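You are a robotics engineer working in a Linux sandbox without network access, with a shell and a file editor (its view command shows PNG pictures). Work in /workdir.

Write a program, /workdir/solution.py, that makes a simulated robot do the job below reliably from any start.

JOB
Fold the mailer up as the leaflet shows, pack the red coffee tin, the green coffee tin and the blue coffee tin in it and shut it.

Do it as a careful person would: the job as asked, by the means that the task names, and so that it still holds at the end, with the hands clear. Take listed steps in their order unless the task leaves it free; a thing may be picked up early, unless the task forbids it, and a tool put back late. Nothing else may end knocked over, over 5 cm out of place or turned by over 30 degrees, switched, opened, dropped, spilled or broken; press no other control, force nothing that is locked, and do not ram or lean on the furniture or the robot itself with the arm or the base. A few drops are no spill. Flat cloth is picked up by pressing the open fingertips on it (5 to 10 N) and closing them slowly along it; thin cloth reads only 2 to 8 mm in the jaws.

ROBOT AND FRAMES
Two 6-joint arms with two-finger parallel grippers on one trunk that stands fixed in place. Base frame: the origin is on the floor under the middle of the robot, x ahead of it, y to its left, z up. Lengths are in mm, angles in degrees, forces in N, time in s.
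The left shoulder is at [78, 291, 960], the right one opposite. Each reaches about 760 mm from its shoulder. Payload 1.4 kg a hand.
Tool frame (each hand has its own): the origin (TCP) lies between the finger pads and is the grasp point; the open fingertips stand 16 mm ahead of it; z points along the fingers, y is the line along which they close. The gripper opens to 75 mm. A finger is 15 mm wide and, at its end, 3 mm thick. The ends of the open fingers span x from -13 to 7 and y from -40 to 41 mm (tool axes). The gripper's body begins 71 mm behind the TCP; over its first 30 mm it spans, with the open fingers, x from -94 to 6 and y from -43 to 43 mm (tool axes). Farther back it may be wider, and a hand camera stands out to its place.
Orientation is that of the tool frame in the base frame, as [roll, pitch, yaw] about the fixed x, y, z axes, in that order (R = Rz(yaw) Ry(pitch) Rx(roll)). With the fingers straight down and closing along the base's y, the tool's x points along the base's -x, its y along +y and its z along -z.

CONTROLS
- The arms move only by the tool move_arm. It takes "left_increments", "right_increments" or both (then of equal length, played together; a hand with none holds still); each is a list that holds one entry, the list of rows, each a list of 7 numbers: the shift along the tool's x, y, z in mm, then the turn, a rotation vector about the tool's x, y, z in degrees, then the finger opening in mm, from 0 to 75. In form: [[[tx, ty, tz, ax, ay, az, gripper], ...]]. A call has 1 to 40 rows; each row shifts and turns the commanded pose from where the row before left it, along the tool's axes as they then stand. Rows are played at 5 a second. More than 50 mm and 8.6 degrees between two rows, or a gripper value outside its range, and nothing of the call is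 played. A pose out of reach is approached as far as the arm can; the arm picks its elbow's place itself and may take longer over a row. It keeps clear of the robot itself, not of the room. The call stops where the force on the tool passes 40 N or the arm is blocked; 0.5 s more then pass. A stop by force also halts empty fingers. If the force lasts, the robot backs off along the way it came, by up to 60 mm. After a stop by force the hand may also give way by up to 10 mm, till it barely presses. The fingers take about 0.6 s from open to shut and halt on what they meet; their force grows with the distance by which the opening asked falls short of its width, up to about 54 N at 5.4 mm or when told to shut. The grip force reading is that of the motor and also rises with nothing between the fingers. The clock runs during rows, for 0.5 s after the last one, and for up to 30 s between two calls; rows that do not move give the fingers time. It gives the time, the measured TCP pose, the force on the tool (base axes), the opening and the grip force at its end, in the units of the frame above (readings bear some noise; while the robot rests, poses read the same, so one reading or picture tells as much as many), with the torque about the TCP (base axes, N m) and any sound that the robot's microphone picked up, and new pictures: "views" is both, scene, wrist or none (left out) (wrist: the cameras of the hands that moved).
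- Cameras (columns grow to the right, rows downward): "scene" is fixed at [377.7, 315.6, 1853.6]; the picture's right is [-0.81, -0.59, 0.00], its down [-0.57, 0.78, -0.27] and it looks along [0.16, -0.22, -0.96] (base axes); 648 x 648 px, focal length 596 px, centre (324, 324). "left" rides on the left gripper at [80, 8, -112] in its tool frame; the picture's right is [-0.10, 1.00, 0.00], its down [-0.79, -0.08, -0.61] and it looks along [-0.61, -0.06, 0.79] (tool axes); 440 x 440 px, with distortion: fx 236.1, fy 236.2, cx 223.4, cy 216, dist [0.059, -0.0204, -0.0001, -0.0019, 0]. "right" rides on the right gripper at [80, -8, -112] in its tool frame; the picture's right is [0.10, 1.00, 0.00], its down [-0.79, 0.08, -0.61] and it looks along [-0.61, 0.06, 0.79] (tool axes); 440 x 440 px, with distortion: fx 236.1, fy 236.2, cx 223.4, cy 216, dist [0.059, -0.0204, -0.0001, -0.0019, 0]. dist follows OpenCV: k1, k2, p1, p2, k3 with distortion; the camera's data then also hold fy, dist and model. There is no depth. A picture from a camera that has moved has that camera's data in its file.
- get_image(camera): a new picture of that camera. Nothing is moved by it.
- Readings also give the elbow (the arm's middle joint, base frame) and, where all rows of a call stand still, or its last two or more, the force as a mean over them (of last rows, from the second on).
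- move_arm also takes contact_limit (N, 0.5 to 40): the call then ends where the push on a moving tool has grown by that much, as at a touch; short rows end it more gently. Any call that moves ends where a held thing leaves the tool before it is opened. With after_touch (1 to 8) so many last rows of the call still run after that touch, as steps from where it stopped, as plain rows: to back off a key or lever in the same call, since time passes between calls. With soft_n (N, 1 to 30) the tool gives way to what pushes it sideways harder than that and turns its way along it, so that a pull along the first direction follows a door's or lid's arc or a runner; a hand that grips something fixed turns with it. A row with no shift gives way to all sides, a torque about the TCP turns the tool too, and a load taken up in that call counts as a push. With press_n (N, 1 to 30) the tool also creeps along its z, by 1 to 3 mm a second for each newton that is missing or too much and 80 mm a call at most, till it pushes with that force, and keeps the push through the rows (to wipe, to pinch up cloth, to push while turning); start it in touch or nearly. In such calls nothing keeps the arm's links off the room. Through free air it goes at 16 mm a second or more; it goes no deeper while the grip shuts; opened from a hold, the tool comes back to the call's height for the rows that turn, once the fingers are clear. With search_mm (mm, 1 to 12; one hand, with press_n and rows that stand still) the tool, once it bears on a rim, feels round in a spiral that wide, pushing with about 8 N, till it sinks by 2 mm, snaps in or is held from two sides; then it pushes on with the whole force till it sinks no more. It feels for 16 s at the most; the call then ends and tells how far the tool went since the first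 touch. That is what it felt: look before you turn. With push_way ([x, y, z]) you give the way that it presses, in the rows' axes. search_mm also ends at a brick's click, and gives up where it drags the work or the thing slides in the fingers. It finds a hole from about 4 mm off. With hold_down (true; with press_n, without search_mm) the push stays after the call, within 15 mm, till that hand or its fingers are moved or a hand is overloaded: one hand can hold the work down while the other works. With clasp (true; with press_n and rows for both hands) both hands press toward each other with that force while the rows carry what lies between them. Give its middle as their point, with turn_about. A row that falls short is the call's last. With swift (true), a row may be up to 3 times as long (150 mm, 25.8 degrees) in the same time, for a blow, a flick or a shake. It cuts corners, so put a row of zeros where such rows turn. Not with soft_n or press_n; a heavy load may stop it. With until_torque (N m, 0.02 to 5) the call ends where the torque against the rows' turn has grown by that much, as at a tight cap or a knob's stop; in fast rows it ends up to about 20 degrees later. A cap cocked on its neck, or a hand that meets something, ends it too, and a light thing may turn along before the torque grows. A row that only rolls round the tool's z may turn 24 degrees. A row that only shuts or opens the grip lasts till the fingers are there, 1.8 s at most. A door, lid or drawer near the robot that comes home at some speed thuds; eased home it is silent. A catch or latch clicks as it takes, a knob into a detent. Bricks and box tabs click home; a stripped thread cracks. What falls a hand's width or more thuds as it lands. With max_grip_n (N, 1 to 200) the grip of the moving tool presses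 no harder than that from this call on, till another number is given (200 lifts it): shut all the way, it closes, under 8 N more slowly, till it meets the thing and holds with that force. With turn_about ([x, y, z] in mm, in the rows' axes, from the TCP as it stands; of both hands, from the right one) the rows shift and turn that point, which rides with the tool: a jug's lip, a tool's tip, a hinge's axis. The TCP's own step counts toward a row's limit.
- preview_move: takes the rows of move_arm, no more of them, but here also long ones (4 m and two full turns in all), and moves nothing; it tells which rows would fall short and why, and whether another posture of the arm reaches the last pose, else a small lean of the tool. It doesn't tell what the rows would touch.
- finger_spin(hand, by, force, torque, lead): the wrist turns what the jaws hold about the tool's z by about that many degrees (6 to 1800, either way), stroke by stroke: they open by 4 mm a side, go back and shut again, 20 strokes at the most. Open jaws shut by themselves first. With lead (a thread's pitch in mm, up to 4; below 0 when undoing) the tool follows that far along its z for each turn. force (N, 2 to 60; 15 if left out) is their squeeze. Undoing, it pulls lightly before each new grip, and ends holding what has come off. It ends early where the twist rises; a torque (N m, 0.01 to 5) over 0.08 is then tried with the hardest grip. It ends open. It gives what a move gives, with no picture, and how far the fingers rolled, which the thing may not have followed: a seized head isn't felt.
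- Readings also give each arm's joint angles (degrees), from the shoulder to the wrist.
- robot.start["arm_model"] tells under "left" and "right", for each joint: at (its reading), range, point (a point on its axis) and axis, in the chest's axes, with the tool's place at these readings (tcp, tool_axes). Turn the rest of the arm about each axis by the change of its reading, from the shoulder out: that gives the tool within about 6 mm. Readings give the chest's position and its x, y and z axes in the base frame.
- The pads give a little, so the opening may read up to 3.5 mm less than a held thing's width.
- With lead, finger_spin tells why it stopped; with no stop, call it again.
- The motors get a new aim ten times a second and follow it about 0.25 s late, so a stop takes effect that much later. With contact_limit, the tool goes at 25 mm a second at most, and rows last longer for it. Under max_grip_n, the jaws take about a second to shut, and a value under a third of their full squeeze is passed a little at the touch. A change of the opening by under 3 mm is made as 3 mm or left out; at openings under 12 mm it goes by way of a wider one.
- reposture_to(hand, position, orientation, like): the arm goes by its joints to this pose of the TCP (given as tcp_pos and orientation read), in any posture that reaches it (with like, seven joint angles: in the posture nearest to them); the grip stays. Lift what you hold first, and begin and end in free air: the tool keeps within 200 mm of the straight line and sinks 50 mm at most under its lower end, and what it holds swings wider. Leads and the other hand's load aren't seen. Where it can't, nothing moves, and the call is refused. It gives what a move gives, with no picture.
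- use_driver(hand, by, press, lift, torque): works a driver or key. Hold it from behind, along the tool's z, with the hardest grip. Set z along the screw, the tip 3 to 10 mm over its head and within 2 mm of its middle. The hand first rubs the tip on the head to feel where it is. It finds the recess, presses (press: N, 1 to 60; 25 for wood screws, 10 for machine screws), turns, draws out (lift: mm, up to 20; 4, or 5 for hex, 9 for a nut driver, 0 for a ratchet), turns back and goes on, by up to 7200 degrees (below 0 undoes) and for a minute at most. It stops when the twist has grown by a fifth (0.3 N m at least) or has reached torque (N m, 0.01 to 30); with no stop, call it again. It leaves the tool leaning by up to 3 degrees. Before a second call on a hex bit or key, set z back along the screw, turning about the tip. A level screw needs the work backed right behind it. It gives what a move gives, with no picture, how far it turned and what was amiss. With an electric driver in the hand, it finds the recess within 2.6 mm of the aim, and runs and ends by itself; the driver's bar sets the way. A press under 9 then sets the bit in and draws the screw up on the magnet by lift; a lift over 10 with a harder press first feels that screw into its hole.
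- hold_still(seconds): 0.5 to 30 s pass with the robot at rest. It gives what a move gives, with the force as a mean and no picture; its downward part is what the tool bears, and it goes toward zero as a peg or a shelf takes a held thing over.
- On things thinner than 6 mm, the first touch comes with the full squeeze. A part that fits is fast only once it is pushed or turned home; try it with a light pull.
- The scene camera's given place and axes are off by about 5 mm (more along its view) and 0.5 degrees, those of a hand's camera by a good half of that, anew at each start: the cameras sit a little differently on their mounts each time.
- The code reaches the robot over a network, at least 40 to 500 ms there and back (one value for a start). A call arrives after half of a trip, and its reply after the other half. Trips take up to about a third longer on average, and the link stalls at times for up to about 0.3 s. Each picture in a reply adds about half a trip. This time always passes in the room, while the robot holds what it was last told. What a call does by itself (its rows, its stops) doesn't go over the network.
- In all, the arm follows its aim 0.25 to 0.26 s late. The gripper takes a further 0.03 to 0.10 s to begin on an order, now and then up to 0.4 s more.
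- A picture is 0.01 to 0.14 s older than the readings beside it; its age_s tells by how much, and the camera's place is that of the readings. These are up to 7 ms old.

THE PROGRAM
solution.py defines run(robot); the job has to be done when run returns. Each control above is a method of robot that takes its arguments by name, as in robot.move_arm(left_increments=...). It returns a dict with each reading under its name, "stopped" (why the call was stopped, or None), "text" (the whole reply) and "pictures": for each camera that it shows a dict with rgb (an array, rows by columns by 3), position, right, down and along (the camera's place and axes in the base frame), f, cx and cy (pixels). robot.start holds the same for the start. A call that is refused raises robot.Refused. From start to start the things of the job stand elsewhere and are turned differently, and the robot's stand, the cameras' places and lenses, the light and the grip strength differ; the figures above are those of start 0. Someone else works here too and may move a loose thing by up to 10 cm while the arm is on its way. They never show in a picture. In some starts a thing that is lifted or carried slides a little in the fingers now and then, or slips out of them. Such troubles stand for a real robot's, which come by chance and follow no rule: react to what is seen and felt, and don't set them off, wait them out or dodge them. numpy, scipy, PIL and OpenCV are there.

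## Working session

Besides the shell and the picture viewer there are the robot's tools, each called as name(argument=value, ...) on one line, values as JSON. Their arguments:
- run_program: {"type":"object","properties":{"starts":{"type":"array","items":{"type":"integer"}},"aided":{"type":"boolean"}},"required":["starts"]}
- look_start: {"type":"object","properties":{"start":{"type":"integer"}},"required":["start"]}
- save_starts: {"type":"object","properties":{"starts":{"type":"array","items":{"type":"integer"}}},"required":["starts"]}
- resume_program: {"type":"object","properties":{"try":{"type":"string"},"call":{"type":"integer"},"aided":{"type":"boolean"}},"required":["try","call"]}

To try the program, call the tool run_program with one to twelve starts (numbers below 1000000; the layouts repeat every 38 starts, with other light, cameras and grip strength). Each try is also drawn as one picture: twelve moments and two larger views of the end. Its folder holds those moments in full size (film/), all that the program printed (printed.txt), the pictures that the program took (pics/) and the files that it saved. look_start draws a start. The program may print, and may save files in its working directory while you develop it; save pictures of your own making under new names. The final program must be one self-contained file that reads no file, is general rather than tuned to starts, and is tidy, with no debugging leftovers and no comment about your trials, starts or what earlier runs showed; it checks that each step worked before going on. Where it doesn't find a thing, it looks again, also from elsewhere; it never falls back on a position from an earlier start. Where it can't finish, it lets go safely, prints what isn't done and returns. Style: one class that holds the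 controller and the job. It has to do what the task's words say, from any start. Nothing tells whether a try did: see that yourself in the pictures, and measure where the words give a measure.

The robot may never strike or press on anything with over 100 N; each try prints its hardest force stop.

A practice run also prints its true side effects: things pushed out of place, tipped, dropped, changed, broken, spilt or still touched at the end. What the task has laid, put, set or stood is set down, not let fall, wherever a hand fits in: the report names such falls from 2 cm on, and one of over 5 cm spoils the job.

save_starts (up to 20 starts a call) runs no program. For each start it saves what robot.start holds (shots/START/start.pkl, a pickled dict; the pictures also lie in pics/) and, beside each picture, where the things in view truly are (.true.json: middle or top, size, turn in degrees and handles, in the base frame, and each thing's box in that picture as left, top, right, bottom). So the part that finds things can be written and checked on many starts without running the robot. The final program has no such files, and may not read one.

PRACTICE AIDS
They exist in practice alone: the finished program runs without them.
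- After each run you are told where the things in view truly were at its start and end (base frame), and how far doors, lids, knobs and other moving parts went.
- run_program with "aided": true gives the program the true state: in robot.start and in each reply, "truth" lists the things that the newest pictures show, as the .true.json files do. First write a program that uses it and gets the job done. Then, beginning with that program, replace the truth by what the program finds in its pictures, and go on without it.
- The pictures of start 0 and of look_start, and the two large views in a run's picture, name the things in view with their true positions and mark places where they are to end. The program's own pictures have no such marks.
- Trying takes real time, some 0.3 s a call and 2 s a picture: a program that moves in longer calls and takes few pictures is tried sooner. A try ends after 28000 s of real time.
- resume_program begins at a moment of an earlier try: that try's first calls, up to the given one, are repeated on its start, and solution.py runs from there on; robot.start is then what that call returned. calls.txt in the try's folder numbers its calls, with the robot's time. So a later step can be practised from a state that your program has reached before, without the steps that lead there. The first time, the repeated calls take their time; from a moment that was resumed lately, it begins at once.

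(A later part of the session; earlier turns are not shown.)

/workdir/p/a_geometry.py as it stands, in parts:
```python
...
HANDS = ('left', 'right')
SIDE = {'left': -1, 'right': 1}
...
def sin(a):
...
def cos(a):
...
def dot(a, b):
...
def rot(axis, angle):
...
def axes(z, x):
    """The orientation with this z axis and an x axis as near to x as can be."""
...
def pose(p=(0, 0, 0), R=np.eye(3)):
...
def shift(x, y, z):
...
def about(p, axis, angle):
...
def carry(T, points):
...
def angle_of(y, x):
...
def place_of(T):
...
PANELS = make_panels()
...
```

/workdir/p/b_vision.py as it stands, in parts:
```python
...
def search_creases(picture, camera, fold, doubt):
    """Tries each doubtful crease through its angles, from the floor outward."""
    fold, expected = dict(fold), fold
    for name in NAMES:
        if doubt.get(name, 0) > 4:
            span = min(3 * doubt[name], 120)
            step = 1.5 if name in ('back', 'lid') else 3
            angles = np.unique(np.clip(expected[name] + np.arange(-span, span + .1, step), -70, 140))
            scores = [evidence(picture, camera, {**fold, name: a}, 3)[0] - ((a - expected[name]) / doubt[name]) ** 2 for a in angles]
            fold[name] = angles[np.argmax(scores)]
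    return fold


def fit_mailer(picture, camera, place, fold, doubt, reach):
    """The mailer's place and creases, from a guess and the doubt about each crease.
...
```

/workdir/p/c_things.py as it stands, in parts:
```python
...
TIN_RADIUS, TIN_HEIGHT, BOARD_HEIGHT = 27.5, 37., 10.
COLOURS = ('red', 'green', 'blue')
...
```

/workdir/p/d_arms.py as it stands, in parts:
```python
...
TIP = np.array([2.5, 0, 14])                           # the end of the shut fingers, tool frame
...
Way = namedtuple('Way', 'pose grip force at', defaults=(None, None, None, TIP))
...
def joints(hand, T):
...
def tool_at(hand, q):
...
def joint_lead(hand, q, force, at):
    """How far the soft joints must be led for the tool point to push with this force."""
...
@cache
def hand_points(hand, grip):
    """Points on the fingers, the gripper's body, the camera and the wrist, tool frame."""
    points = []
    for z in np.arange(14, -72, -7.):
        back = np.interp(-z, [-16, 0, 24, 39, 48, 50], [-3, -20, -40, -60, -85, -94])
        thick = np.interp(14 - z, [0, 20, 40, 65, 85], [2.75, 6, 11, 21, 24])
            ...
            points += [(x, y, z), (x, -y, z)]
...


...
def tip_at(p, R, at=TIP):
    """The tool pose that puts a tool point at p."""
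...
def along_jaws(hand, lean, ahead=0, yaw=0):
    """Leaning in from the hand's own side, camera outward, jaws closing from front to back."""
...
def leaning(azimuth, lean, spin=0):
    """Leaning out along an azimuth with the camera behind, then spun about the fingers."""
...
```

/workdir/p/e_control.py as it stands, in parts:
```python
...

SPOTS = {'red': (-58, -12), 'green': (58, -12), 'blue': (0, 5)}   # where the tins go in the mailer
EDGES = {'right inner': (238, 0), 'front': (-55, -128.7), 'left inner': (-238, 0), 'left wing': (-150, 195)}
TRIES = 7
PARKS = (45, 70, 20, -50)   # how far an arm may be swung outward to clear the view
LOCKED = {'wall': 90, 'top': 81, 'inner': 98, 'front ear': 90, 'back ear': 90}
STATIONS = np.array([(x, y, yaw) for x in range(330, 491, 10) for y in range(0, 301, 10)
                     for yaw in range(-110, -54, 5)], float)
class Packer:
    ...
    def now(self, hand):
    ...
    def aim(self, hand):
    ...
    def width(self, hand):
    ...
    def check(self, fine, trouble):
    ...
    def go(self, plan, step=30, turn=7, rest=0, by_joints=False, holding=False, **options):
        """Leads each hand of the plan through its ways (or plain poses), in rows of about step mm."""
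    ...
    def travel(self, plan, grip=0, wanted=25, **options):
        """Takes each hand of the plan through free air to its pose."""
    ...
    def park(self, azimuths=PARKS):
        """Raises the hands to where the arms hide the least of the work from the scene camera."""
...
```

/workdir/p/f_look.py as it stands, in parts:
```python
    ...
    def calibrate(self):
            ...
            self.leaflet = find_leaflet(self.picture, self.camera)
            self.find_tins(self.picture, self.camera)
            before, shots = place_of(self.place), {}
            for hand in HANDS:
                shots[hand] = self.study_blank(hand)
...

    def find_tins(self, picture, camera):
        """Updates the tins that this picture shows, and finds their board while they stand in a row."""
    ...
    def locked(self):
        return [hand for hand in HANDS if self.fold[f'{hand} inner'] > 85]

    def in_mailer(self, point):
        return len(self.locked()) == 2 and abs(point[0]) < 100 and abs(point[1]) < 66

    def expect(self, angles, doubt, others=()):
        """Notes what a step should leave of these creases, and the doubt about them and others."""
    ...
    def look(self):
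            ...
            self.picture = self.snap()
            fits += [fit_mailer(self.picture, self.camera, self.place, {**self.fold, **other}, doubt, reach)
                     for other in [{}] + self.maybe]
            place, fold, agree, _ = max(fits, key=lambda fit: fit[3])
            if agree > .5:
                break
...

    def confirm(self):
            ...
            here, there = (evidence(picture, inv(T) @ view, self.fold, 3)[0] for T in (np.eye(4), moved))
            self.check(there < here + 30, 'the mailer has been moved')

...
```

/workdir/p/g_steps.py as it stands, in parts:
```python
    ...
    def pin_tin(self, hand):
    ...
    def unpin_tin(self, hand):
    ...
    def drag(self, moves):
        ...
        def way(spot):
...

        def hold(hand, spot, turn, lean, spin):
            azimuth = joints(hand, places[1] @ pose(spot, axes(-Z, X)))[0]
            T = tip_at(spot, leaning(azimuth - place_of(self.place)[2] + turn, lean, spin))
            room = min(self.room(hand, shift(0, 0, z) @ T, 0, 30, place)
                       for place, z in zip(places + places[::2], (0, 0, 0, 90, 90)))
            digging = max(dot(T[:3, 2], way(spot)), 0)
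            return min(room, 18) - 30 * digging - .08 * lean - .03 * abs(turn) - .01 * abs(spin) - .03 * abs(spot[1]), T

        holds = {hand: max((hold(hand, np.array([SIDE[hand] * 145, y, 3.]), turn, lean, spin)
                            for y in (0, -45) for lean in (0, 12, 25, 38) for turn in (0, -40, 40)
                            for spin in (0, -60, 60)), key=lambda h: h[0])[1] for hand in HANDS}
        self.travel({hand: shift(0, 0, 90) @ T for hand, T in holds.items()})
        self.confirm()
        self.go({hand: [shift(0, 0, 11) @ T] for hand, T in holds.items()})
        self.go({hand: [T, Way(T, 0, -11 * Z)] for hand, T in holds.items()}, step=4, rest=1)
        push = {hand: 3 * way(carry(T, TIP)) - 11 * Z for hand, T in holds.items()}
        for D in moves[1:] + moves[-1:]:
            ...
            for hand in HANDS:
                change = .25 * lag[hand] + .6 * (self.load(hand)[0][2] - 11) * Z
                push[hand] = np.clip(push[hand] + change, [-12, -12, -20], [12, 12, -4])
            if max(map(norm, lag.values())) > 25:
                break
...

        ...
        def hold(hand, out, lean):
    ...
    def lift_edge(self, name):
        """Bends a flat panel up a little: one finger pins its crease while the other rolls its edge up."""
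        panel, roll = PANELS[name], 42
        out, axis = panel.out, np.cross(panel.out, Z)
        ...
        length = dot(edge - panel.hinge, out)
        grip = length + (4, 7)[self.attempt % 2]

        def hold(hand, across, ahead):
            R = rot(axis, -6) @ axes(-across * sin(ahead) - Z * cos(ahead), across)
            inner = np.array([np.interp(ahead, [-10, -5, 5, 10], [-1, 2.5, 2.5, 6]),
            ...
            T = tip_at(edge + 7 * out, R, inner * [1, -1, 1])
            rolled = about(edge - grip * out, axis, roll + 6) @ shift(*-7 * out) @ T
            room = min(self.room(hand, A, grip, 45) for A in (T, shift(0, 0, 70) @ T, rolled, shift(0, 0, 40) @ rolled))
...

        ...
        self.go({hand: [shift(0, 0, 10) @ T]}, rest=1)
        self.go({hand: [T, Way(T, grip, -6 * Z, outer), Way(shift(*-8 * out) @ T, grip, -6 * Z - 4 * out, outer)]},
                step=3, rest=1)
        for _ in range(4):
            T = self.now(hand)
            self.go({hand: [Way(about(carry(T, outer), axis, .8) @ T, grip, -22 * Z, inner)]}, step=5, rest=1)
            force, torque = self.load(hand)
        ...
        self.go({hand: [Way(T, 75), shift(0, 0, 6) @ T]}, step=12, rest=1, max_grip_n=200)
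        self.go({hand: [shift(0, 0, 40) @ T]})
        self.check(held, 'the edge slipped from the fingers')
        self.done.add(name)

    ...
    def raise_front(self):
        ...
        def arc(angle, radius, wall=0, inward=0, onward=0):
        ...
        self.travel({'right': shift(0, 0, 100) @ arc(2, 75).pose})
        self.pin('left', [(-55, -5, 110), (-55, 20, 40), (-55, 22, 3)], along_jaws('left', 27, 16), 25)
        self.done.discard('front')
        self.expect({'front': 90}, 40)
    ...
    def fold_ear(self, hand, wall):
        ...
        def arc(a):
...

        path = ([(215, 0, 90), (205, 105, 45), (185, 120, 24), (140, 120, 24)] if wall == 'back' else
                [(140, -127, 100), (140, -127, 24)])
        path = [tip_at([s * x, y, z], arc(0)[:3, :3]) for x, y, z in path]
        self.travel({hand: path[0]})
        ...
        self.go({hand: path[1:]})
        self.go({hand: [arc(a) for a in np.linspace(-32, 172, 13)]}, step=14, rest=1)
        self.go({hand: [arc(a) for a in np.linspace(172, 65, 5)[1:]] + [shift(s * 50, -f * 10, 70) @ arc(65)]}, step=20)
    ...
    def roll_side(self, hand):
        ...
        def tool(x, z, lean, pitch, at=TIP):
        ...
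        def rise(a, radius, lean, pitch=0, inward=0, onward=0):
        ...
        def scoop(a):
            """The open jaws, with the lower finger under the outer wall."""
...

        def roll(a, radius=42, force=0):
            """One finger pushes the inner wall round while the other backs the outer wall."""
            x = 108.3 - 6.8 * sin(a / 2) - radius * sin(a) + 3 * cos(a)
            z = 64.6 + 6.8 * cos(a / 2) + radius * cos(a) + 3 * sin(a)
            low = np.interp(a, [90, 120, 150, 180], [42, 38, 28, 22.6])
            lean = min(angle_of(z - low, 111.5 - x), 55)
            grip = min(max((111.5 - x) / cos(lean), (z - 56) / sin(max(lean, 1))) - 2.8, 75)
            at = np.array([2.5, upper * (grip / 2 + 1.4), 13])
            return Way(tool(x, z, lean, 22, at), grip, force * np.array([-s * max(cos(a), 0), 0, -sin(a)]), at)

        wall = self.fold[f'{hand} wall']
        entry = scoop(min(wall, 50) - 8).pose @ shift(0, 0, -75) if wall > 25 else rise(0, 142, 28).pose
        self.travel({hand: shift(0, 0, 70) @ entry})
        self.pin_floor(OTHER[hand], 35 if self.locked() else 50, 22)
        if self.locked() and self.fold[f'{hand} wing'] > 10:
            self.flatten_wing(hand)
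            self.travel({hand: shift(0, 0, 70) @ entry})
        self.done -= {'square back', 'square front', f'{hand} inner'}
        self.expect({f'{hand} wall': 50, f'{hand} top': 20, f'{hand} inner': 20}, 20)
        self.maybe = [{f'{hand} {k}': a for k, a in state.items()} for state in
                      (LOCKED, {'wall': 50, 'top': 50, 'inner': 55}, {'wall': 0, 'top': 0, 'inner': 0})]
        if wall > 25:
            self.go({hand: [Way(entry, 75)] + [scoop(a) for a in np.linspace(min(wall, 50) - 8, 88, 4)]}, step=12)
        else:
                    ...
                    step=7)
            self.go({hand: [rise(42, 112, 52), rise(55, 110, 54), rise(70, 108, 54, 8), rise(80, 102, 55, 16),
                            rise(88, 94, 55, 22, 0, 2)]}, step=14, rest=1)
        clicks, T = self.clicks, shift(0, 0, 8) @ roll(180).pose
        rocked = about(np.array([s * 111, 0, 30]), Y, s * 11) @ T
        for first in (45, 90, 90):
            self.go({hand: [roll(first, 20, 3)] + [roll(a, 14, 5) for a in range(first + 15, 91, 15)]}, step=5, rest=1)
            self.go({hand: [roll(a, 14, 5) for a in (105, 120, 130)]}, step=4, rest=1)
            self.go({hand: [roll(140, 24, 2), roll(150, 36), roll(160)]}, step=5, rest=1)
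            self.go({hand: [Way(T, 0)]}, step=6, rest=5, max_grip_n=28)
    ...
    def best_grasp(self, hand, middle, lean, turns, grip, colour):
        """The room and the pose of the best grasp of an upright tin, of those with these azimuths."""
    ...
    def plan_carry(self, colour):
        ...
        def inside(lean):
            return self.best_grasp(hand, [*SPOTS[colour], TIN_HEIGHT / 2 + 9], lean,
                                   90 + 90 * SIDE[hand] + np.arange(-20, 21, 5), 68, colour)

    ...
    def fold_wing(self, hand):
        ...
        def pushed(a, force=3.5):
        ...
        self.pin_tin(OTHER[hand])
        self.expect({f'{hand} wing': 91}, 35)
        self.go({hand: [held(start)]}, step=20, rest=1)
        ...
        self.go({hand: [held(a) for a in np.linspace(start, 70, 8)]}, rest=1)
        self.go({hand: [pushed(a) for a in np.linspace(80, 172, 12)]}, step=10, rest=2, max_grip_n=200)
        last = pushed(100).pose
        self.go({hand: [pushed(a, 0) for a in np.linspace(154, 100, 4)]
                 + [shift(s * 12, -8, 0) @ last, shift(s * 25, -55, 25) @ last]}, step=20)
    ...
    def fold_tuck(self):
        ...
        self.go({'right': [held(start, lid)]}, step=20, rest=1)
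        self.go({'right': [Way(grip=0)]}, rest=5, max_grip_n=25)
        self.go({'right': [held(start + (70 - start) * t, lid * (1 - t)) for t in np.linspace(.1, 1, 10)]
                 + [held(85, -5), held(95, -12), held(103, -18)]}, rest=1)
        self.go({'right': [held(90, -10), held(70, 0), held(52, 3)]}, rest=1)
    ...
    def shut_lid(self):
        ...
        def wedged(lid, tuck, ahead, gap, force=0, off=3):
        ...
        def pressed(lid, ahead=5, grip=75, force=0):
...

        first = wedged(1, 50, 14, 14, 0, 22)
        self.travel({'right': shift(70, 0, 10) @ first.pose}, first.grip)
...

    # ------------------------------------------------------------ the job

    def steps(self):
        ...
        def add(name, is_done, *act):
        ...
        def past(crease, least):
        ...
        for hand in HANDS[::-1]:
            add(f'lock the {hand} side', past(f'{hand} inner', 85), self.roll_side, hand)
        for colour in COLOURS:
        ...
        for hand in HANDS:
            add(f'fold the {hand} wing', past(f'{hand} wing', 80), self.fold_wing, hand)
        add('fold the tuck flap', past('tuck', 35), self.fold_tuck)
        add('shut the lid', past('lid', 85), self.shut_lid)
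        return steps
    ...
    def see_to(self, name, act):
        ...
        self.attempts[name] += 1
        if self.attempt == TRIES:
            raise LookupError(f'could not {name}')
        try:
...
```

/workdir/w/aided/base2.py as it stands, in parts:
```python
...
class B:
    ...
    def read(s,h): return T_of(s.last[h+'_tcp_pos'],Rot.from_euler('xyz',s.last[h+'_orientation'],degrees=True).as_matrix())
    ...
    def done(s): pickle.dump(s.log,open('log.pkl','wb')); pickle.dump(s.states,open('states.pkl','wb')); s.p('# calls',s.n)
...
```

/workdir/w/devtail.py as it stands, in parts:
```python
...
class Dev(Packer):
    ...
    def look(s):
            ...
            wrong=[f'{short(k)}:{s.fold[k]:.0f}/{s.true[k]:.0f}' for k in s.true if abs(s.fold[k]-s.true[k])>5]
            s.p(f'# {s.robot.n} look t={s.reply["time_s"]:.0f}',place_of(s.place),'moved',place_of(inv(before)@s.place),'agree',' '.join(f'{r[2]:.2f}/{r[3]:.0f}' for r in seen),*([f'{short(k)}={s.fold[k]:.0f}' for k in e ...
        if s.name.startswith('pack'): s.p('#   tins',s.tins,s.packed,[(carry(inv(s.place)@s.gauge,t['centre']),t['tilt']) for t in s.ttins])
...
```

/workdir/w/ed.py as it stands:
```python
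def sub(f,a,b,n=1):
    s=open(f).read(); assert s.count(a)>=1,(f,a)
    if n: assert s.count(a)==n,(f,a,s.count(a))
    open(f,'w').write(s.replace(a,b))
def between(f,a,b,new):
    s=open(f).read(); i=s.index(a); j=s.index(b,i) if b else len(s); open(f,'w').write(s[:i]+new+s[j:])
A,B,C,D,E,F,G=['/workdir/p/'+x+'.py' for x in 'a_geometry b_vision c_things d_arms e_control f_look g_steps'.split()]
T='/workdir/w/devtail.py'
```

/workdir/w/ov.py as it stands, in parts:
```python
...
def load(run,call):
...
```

```bash
cd /workdir && cat > /tmp/e.py <<'E'
exec(open('w/ed.py').read())
sub(B,"span = min(3 * doubt[name], 120)","span = 4 * doubt[name]")
sub(E,"{'red': (-58, -12), 'green': (58, -12), 'blue': (0, 5)}","{'red': (-56, -14), 'green': (56, -14), 'blue': (0, 7)}")
sub(F,"if self.fold[f'{hand} inner'] > 85]","if self.fold[f'{hand} inner'] > 85 and self.fold[f'{hand} wall'] > 84]")
between(F,"            fits += [fit_mailer","            if agree > .5:","""            for other in [{}] + self.maybe:
                *fit, score = fit_mailer(self.picture, self.camera, self.place, {**self.fold, **other}, doubt, reach)
                fits.append((*fit, score - 4 * bool(other)))
            place, fold, agree, _ = max(fits, key=lambda fit: fit[3])
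""")
sub(F,"""        self.find_tins(self.picture, self.camera)

    def confirm""","""        if not self.lid_lowered():
            self.find_tins(self.picture, self.camera)
        if joints('left', self.target['left'])[0] < 0:
            self.park(PARKS[:1])

    def confirm""")
sub(F,"    def in_mailer(","""    def lid_lowered(self):
        return len(self.packed) == len(COLOURS) and self.fold['lid'] > 22

    def in_mailer(""")
sub(F,"there < here + 30","there < here + 25")
# drag
between(G,"        def hold(hand, spot, turn, lean, spin):","        self.travel({hand: shift(0, 0, 90) @ T for hand","""        def hold(hand, spot, turn, lean, spin):
            azimuth = joints(hand, places[1] @ pose(spot, axes(-Z, X)))[0]
            T = tip_at(spot, leaning(azimuth - place_of(self.place)[2] + turn, lean, spin))
            room = min(self.room(hand, shift(0, 0, z) @ T, 0, 30, place)
                       for place, z in zip(places + places[::2], (0, 0, 0, 90, 90)))
            dig = digging(hand, self.place @ T, self.place[:3, :3] @ way(spot))
            cost = 14 * max(dig - .2, 0) + 3 * max(-dig - .4, 0) + abs(np.array([lean, turn, spin, spot[1]])) @ [.08, .03, .01, .03]
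            return min(room, 18) - cost, T

        holds = {hand: max((hold(hand, np.array([SIDE[hand] * 145, y, 3.]), turn, lean, spin)
                            for y in (0, -45) for lean in (0, 12, 25, 38) for turn in (0, -40, 40, -80, 80)
                            for spin in (0, -60, 60)), key=lambda h: h[0])[1] for hand in HANDS}
""")
sub(G,"push = {hand: 3 * way(","push = {hand: 6 * way(")
sub(G,"change = .25 * lag[hand] + .6 *","change = .2 * lag[hand] + .5 *")
sub(G,"[-12, -12, -20], [12, 12, -4])","[-11, -11, -20], [11, 11, -6])")
sub(G,"if max(map(norm, lag.values())) > 25:","if max(map(norm, lag.values())) > 28:")
sub(D,"@cache\ndef hand_points",'''def digging(hand, T, way):
    """How much harder the fingertip presses down for each newton that holds it back along this way."""
    q = joints(hand, T)
    along, up = (carry(tool_at(hand, q + joint_lead(hand, q, f, TIP)), TIP)[2] - carry(T, TIP)[2] for f in (way, Z))
    return along / up


@cache
def hand_points''')
# lift_edge
sub(G,"panel, roll = PANELS[name], 42","panel, roll = PANELS[name], 39 if 'inner' in name else 42")
sub(G,"grip = length + (4, 7)[self.attempt % 2]","grip = min(length + (11, 8)[self.attempt % 2], 75)")
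sub(G,"rot(axis, -6) @ axes(-across","rot(axis, -5) @ axes(-across")
sub(G,"about(edge - grip * out, axis, roll + 6)","about(edge - (grip - 7) * out, axis, roll + 5)")
sub(G,"""        self.go({hand: [T, Way(T, grip, -6 * Z, outer), Way(shift(*-8 * out) @ T, grip, -6 * Z - 4 * out, outer)]},
                step=3, rest=1)""","""        self.go({hand: [T, Way(T, grip, -8 * Z, outer)]}, step=3, rest=1)""")
between(G,"            self.go({hand: [Way(about(carry(T, outer), axis, .8)","        self.go({hand: [shift(0, 0, 40) @ T]})","""            self.go({hand: [Way(about(carry(T, outer), axis, .7) @ T, grip, -22 * Z - 3 * out, inner)]}, step=5, rest=1)
            force, torque = self.load(hand)
            if 1000 * dot(torque, axis) < -grip / 7 * max(force[2], 1):
                break
        self.go({hand: [Way(shift(*-3.5 * out) @ self.aim(hand), 0, -22 * Z - 5 * out, inner)]}, rest=6, max_grip_n=12)
        self.check(self.width(hand) > length - 8, 'the edge was missed')
        inner = inner * [1, self.width(hand) / grip, 1]
        pivot = np.r_[carry(self.now(hand), inner)[:2], carry(self.aim(hand), inner)[2]]
        T = tip_at(pivot, self.now(hand)[:3, :3], inner)
        self.expect({name: 14}, 4)
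        self.go({hand: [Way(about(pivot, axis, a) @ T, 0, -23 * Z - 4 * out, inner) for a in (0, .7, 1.4, 2.2, 3.5, 5, roll)]},
                turn=2.5, rest=1)
        held, T = self.width(hand) > length - 10, self.aim(hand)
        self.go({hand: [Way(T, 0, -12 * Z, inner), Way(T, grip), T, shift(0, 0, 6) @ T]}, step=12, rest=1)
""")
sub(G,"""        self.go({hand: [shift(0, 0, 40) @ T]})
        self.check(held, 'the edge slipped from the fingers')""","""        self.go({hand: [shift(0, 0, 40) @ T]}, max_grip_n=200)
        if not held:
            self.expect({name: 0}, 8)
        self.check(held, 'the edge slipped from the fingers')""")
sub(G,"(-55, 22, 3)], along_jaws('left', 27, 16), 25)","(-55, 22, 3)],\n                 along_jaws('left', 27, np.interp(self.fold['back'], [88, 94], [16, 23])), 25)")
# ears
between(G,"        path = ([(215, 0, 90), (205, 105, 45)","        path = [tip_at([s * x, y, z], arc(0)","""        far = self.attempt > 0 or self.fold[f'{hand} {wall} ear'] < -52
        start, x, y = (-62, 120, 138) if far else (-32, 140, 120 if wall == 'back' else 127)
        path = ([(215, 0, 90), (205, y - 15, 45), (185, y, 24), (x, y, 24)] if wall == 'back' else
                [(x, -y, 100), (x, -y, 24)])
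""")
sub(G,"np.linspace(-32, 172, 13)","np.linspace(start, 172, 14)")
# side
between(G,"        def roll(a, radius=42, force=0):","        self.travel({hand: shift(0, 0, 70) @ entry})\n        self.pin_floor",'''        def roll(a, radius=42, force=0):
            """One finger pushes the inner wall round while the other backs the outer wall."""
            x = 108.3 - 6.8 * sin(a / 2) - radius * sin(a) + 3 * cos(a)
            z = 64.6 + 6.8 * cos(a / 2) + radius * cos(a) + 3 * sin(a)
            low, backing = np.interp(a, [90, 120, 150, 180], [42, 38, 28, 22.6]), np.interp(a, [75, 110], [116, 111.5])
            lean = min(angle_of(z - low, backing - x), 55)
            grip = min(max((backing - x) / cos(lean), (z - 56) / sin(max(lean, 1))) - 2.8, 75)
            at = np.array([2.5, upper * (grip / 2 + 1.4), 13])
            push = np.array([-s * max(cos(a - 18), 0), 0, -sin(a - 18)])
            return Way(tool(x, z, lean, 22, at), grip, force * push, at)

        def ridge(z, force):
            """The upper finger's face on the ridge of a wall whose top is not bent enough."""
            at = np.array([2.5, upper * 25.4, 13])
            return Way(tool(96, z, 70, 12, at), 48, force * np.array([-.3 * s, 0, -1]), at)

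        wall = self.fold[f'{hand} wall']
        rolled = self.fold[f'{hand} top'] + self.fold[f'{hand} inner'] > 70
        entry = scoop(np.clip(wall - 8, 5, 42)).pose @ shift(0, 0, -75) if rolled else rise(0, 142, 28).pose
''')
sub(G,"""        if wall > 25:
            self.go({hand: [Way(entry, 75)] + [scoop(a) for a in np.linspace(min(wall, 50) - 8, 88, 4)]}, step=12)""","""        if rolled:
            self.go({hand: [Way(entry, 75)] + [scoop(a) for a in np.linspace(np.clip(wall - 8, 5, 42), 88, 4)]}, step=12)""")
sub(G,"""[rise(42, 112, 52), rise(55, 110, 54), rise(70, 108, 54, 8), rise(80, 102, 55, 16),
                            rise(88, 94, 55, 22, 0, 2)]}, step=14, rest=1)""","""[rise(42, 112, 52), rise(55, 106, 54), rise(68, 94, 54, 8), rise(78, 84, 55, 16),
                            rise(86, 79, 55, 22, 0, 2)]}, step=12, rest=1)""")
between(G,"        for first in (45, 90, 90):","            self.go({hand: [roll(140, 24, 2)","""        for bent in (rolled, True, True):
            if bent:
                self.go({hand: [ridge(85, 0), ridge(72, 0)]}, step=10, rest=1)
                self.go({hand: [ridge(68, 12), ridge(64, 25), ridge(62, 25)]}, step=3, rest=2)
                self.go({hand: [ridge(64, 6), roll(130, 14, 4)]}, step=5, turn=4)
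            else:
                self.go({hand: [roll(25, 10, 4)] + [roll(a, 10, 8) for a in (40, 55, 70, 85)]}, step=4, rest=1)
                self.go({hand: [roll(100, 11, 7), roll(115, 12, 6), roll(130, 14, 5)]}, step=4, rest=1)
""")
sub(G,"{'wall': 50, 'top': 50, 'inner': 55}, {'wall': 0","{'wall': 55, 'top': 40, 'inner': 70}, {'wall': 0")
sub(G,"add(f'lock the {hand} side', past(f'{hand} inner', 85), self.roll_side, hand)","add(f'lock the {hand} side', lambda hand=hand: hand in self.locked(), self.roll_side, hand)")
# tins
sub(G,"""            return self.best_grasp(hand, [*SPOTS[colour], TIN_HEIGHT / 2 + 9], lean,
""","""            return self.best_grasp(hand, np.r_[SPOTS[colour], TIN_HEIGHT / 2 + 9] + 3 * SIDE[hand] * X, lean,
""")
# wings, tuck, lid
between(G,"        self.expect({f'{hand} wing': 91}, 35)","        self.go({hand: [pushed(a) for","""        self.expect({f'{hand} wing': 50}, 25)
        self.go({hand: [held(start)]}, step=20, rest=1)
        self.go({hand: [Way(grip=0)]}, rest=5, max_grip_n=20)
        self.check(self.width(hand) > 1, 'the wing was missed')
        self.go({hand: [held(a) for a in np.linspace(start, 70, 8)]}, rest=1)
""")
sub(G,"""        last = pushed(100).pose
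""","""        self.expect({f'{hand} wing': 91}, 0 if f'{hand} wing folded' in self.done else 4)
        self.maybe = [] if f'{hand} wing folded' in self.done else [{f'{hand} wing': a} for a in (10, 35, 55)]
        self.done.add(f'{hand} wing folded')
        last = pushed(100).pose
""")
sub(G,"""        self.go({'right': [Way(grip=0)]}, rest=5, max_grip_n=25)
""","""        self.go({'right': [Way(grip=0)]}, rest=5, max_grip_n=25)
        self.check(self.width('right') > 1, 'the tuck flap was missed')
""")
between(G,"        first = wedged(1, 50, 14, 14, 0, 22)","    # ------------------------------------------------------------ the job","""        lid, upright = (self.fold['lid'], False) if self.lid_lowered() else (0, True)
        bends = [(1, 50, 12, 14, 0), (4, 56, 11, 12, 3), (8, 72, 9, 10, 5), (12, 92, 7, 7, 5), (15, 106, 5, 3, 5),
                 (17, 119, 3, -1, 5)]
        gain = np.interp(lid, [35, 55], [1, .2])
        bends = [wedged(lid + gain * a, tuck, lid + gain * a + ahead - a, gap, force)
                 for a, tuck, ahead, gap, force in bends if upright or tuck > min(self.fold['tuck'], 100) - 16]
        first = (pressed(50) if lid > 66 else
                 wedged(lid + 1, 50 if upright else min(self.fold['tuck'], 100), lid + 14, 14, 0, 22 if upright else 14))
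        self.travel({'right': shift(70, 0, 10) @ first.pose}, first.grip)
        if upright:
            self.pin_tin('left')
        else:
            self.confirm()
        self.expect({'lid': 42, 'tuck': 70}, 8)
        self.maybe = [{'lid': 2, 'tuck': 55}, {'lid': 66, 'tuck': 105}, SHUT]
        self.go({'right': [first]})
        if lid <= 66:
            self.go({'right': bends}, step=6, rest=1)
            if upright:
                self.unpin_tin('left')
            for angles, force in (((28, 40), 4), ((50, 58), 3), ((63, 68), 2)):
                if angles[0] > lid + 15 * gain:
                    self.go({'right': [wedged(a, 119, a - 14, -1, force) for a in angles]}, step=5.5, turn=4, rest=1)
            self.go({'right': [pressed(70, 40, 44, 3), pressed(72, 25, 52, 4)]}, step=5, turn=4)
        self.go({'right': [pressed(74, force=4)]}, step=5, turn=4, rest=1)
        self.go({'right': [pressed(a, force=5) for a in (78, 84, 88)]}, step=5, rest=1)
        if carry(self.now('right'), pressed(88).at)[2] < 82:
            self.go({'right': [pressed(89, force=14)]}, step=5, rest=3)
        if carry(self.now('right'), pressed(88).at)[2] < 73:
            self.expect(SHUT, 4)
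            self.maybe = [{'lid': 45, 'tuck': 65}, {'left wing': 0}, {'right wing': 0}]
        self.go({'right': [pressed(89), pressed(80), pressed(50), shift(120, 0, 60) @ pressed(50).pose]}, step=8)

""")
sub(E,"STATIONS = np","SHUT = {'lid': 90, 'tuck': 89}\nSTATIONS = np")
sub(G,"past(f'{hand} wing', 80)","past(f'{hand} wing', 68)")
sub(G,"past('lid', 85)","past('lid', 80)")
sub(G,"""        if self.attempt == TRIES:
""","""        if self.attempt == TRIES or self.lid_lowered() and act.func != self.shut_lid:
""")
sub(T,"' '.join(f'{r[2]:.2f}/{r[3]:.0f}' for r in seen)","' '.join(f'{r[2]:.2f}/{r[3]:.0f}' for r in seen[:8])")
E
python3 /tmp/e.py && python3 w/build.py && cat w/mock2.py | head -60
```

```text
"""Offline dry run of the real program: perfect tracking, no physics, looks replaced by what is expected."""
import sys,pickle,json,time,glob
exec(''.join(open(f).read() for f in sorted(glob.glob('/workdir/p/[a-g]_*.py'))))
np.set_printoptions(formatter={'float':lambda x:f'{x:.0f}'})
class Mock:
    class Refused(Exception): pass
    def __init__(s,st): s.start=st; s.st=dict(st); s.calls=0; s.wide=None
    def move_arm(s,**kw):
        s.st=dict(s.st,heard='click'); s.calls+=1
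        for h in HANDS:
            if h+'_increments' not in kw: continue
            p=np.array(s.st[h+'_tcp_pos']); R=Rotation.from_euler('xyz',s.st[h+'_orientation'],degrees=True)
            rows=kw[h+'_increments'][0]; assert 1<=len(rows)<=40
            for r in rows:
                assert norm(r[:3])<=50 and norm(r[3:6])<=8.6 and 0<=r[6]<=75,r
                p=p+R.apply(r[:3]); R=R*Rotation.from_rotvec(r[3:6],degrees=True)
                T=pose(p,R.as_matrix()); s.note(h,T,r[6])
            s.st[h+'_tcp_pos']=p; s.st[h+'_orientation']=R.as_euler('xyz',degrees=True)
            g=kw.get('max_grip_n'); s.wide=s.wide if g is None else {11:62,25:10,28:10,14:10,30:53,20:2,200:None}[g]
            s.st[h+'_grip_width']=max(rows[-1][6],s.wide or 0)
        s.st['time_s']+=len(rows)*.2+.7
        return s.st
    def reposture_to(s,**kw): return s.st
class Dry(Packer):
    def calibrate(s):
        t=json.load(open(f'/workdir/shots/{s.n}/pics/000_scene.true.json'))['things']
        m=[x for x in t if x['name']=='mailer'][0]; s.place=on_table(*m['centre'][:2],m['yaw']); s.nearest=m['centre'][0]-70
        s.picture=with_layers(s.robot.start['pictures']['scene']); s.find_tins(s.picture,s.camera); s.leaflet=pickle.load(open('/workdir/w/leaf.pkl','rb'))[s.n] if 0 else find_leaflet(s.picture,s.camera)
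        if len(s.tins)<3:
            P=np.array([x['centre'] for x in t if x['name']=='coffee tin'],float); print('  tins',len(s.tins),len(P))
            if len(P)==3:
                s.tins={c:np.r_[p[:2],787] for c,p in zip(COLOURS,P)}; _,_,(al,ac)=np.linalg.svd(P[:,:2]-P[:,:2].mean(0)); s.board=np.array([P[:,:2].mean(0)+a*al+b*ac for a,b in((145,55),(145,-55),(-145,-55),(-145,55))])
        s.park()
    def look(s): s.park(); s.doubt={}; s.maybe=[]
    def confirm(s): pass
    def tin_offset(s,h,c): return np.zeros(3)
    def plan_carry(s,c):
        h,take,put=super().plan_carry(c); s.cur=c; ins=s.in_mailer(put[:3,3])
        s.out.append(f'{c}:{h[0]}{np.degrees(np.arccos(-take[2,2])):.0f}'+('' if ins else '>table'))
        s.staged=None if ins else (c,carry(s.place,put[:3,3]+[0,0,12.5]))
        return h,take,put
    def pack(s,c):
        super().pack(c); s.cur=None
        if s.staged: s.tins[c]=s.staged[1]
    def see_to(s,name,act):
        s.name=name; super().see_to(name,act)
    def choose_station(s,name):
        st=super().choose_station(name)
        if st is not None: s.out.append(f'[{name[:22]}: {st}]')
        return st
def one(n):
    t0=time.time(); r=Mock(pickle.load(open(f'/workdir/shots/{n}/start.pkl','rb'))); d=Dry(r); d.n=n; d.out=[]; d.cur=None; d.name='cal'; worst={}
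    def note(h,T,g):
        P=hand_points(h,round(g)); P=np.r_[carry(T,P),arm_points(h,T)]
        for k,v in(('reach',reach_margin(h,T,0)),('off',d.keep_off(P,d.cur).min())):
            if v<5 and v<worst.get((d.name,h[0],k),99): worst[d.name,h[0],k]=v
    r.note=note; d.work()
    print(n,f'calls {r.calls} t {r.st["time_s"]:.0f} cpu {time.time()-t0:.0f}',*d.out); 
    if worst: print('     ',*[f'{a}/{b}/{c}:{v:.0f};' for (a,b,c),v in worst.items()])
for n in sys.argv[1:]: one(int(n))
```

```bash
cd /workdir && grep -n "11:62\|11: 62" w/mock2.py; wc -l p/*.py solution.py; ls runs | tail -12
```

```text
19:            g=kw.get('max_grip_n'); s.wide=s.wide if g is None else {11:62,25:10,28:10,14:10,30:53,20:2,200:None}[g]
   196 p/a_geometry.py
   236 p/b_vision.py
    96 p/c_things.py
   131 p/d_arms.py
   252 p/e_control.py
   296 p/f_look.py
   605 p/g_steps.py
  1917 solution.py
  3729 total
051_start13
051_start14
051_start5
052_start13
053_start0
053_start12
053_start13
053_start14
053_start2
053_start5
053_start7
053_start9
```

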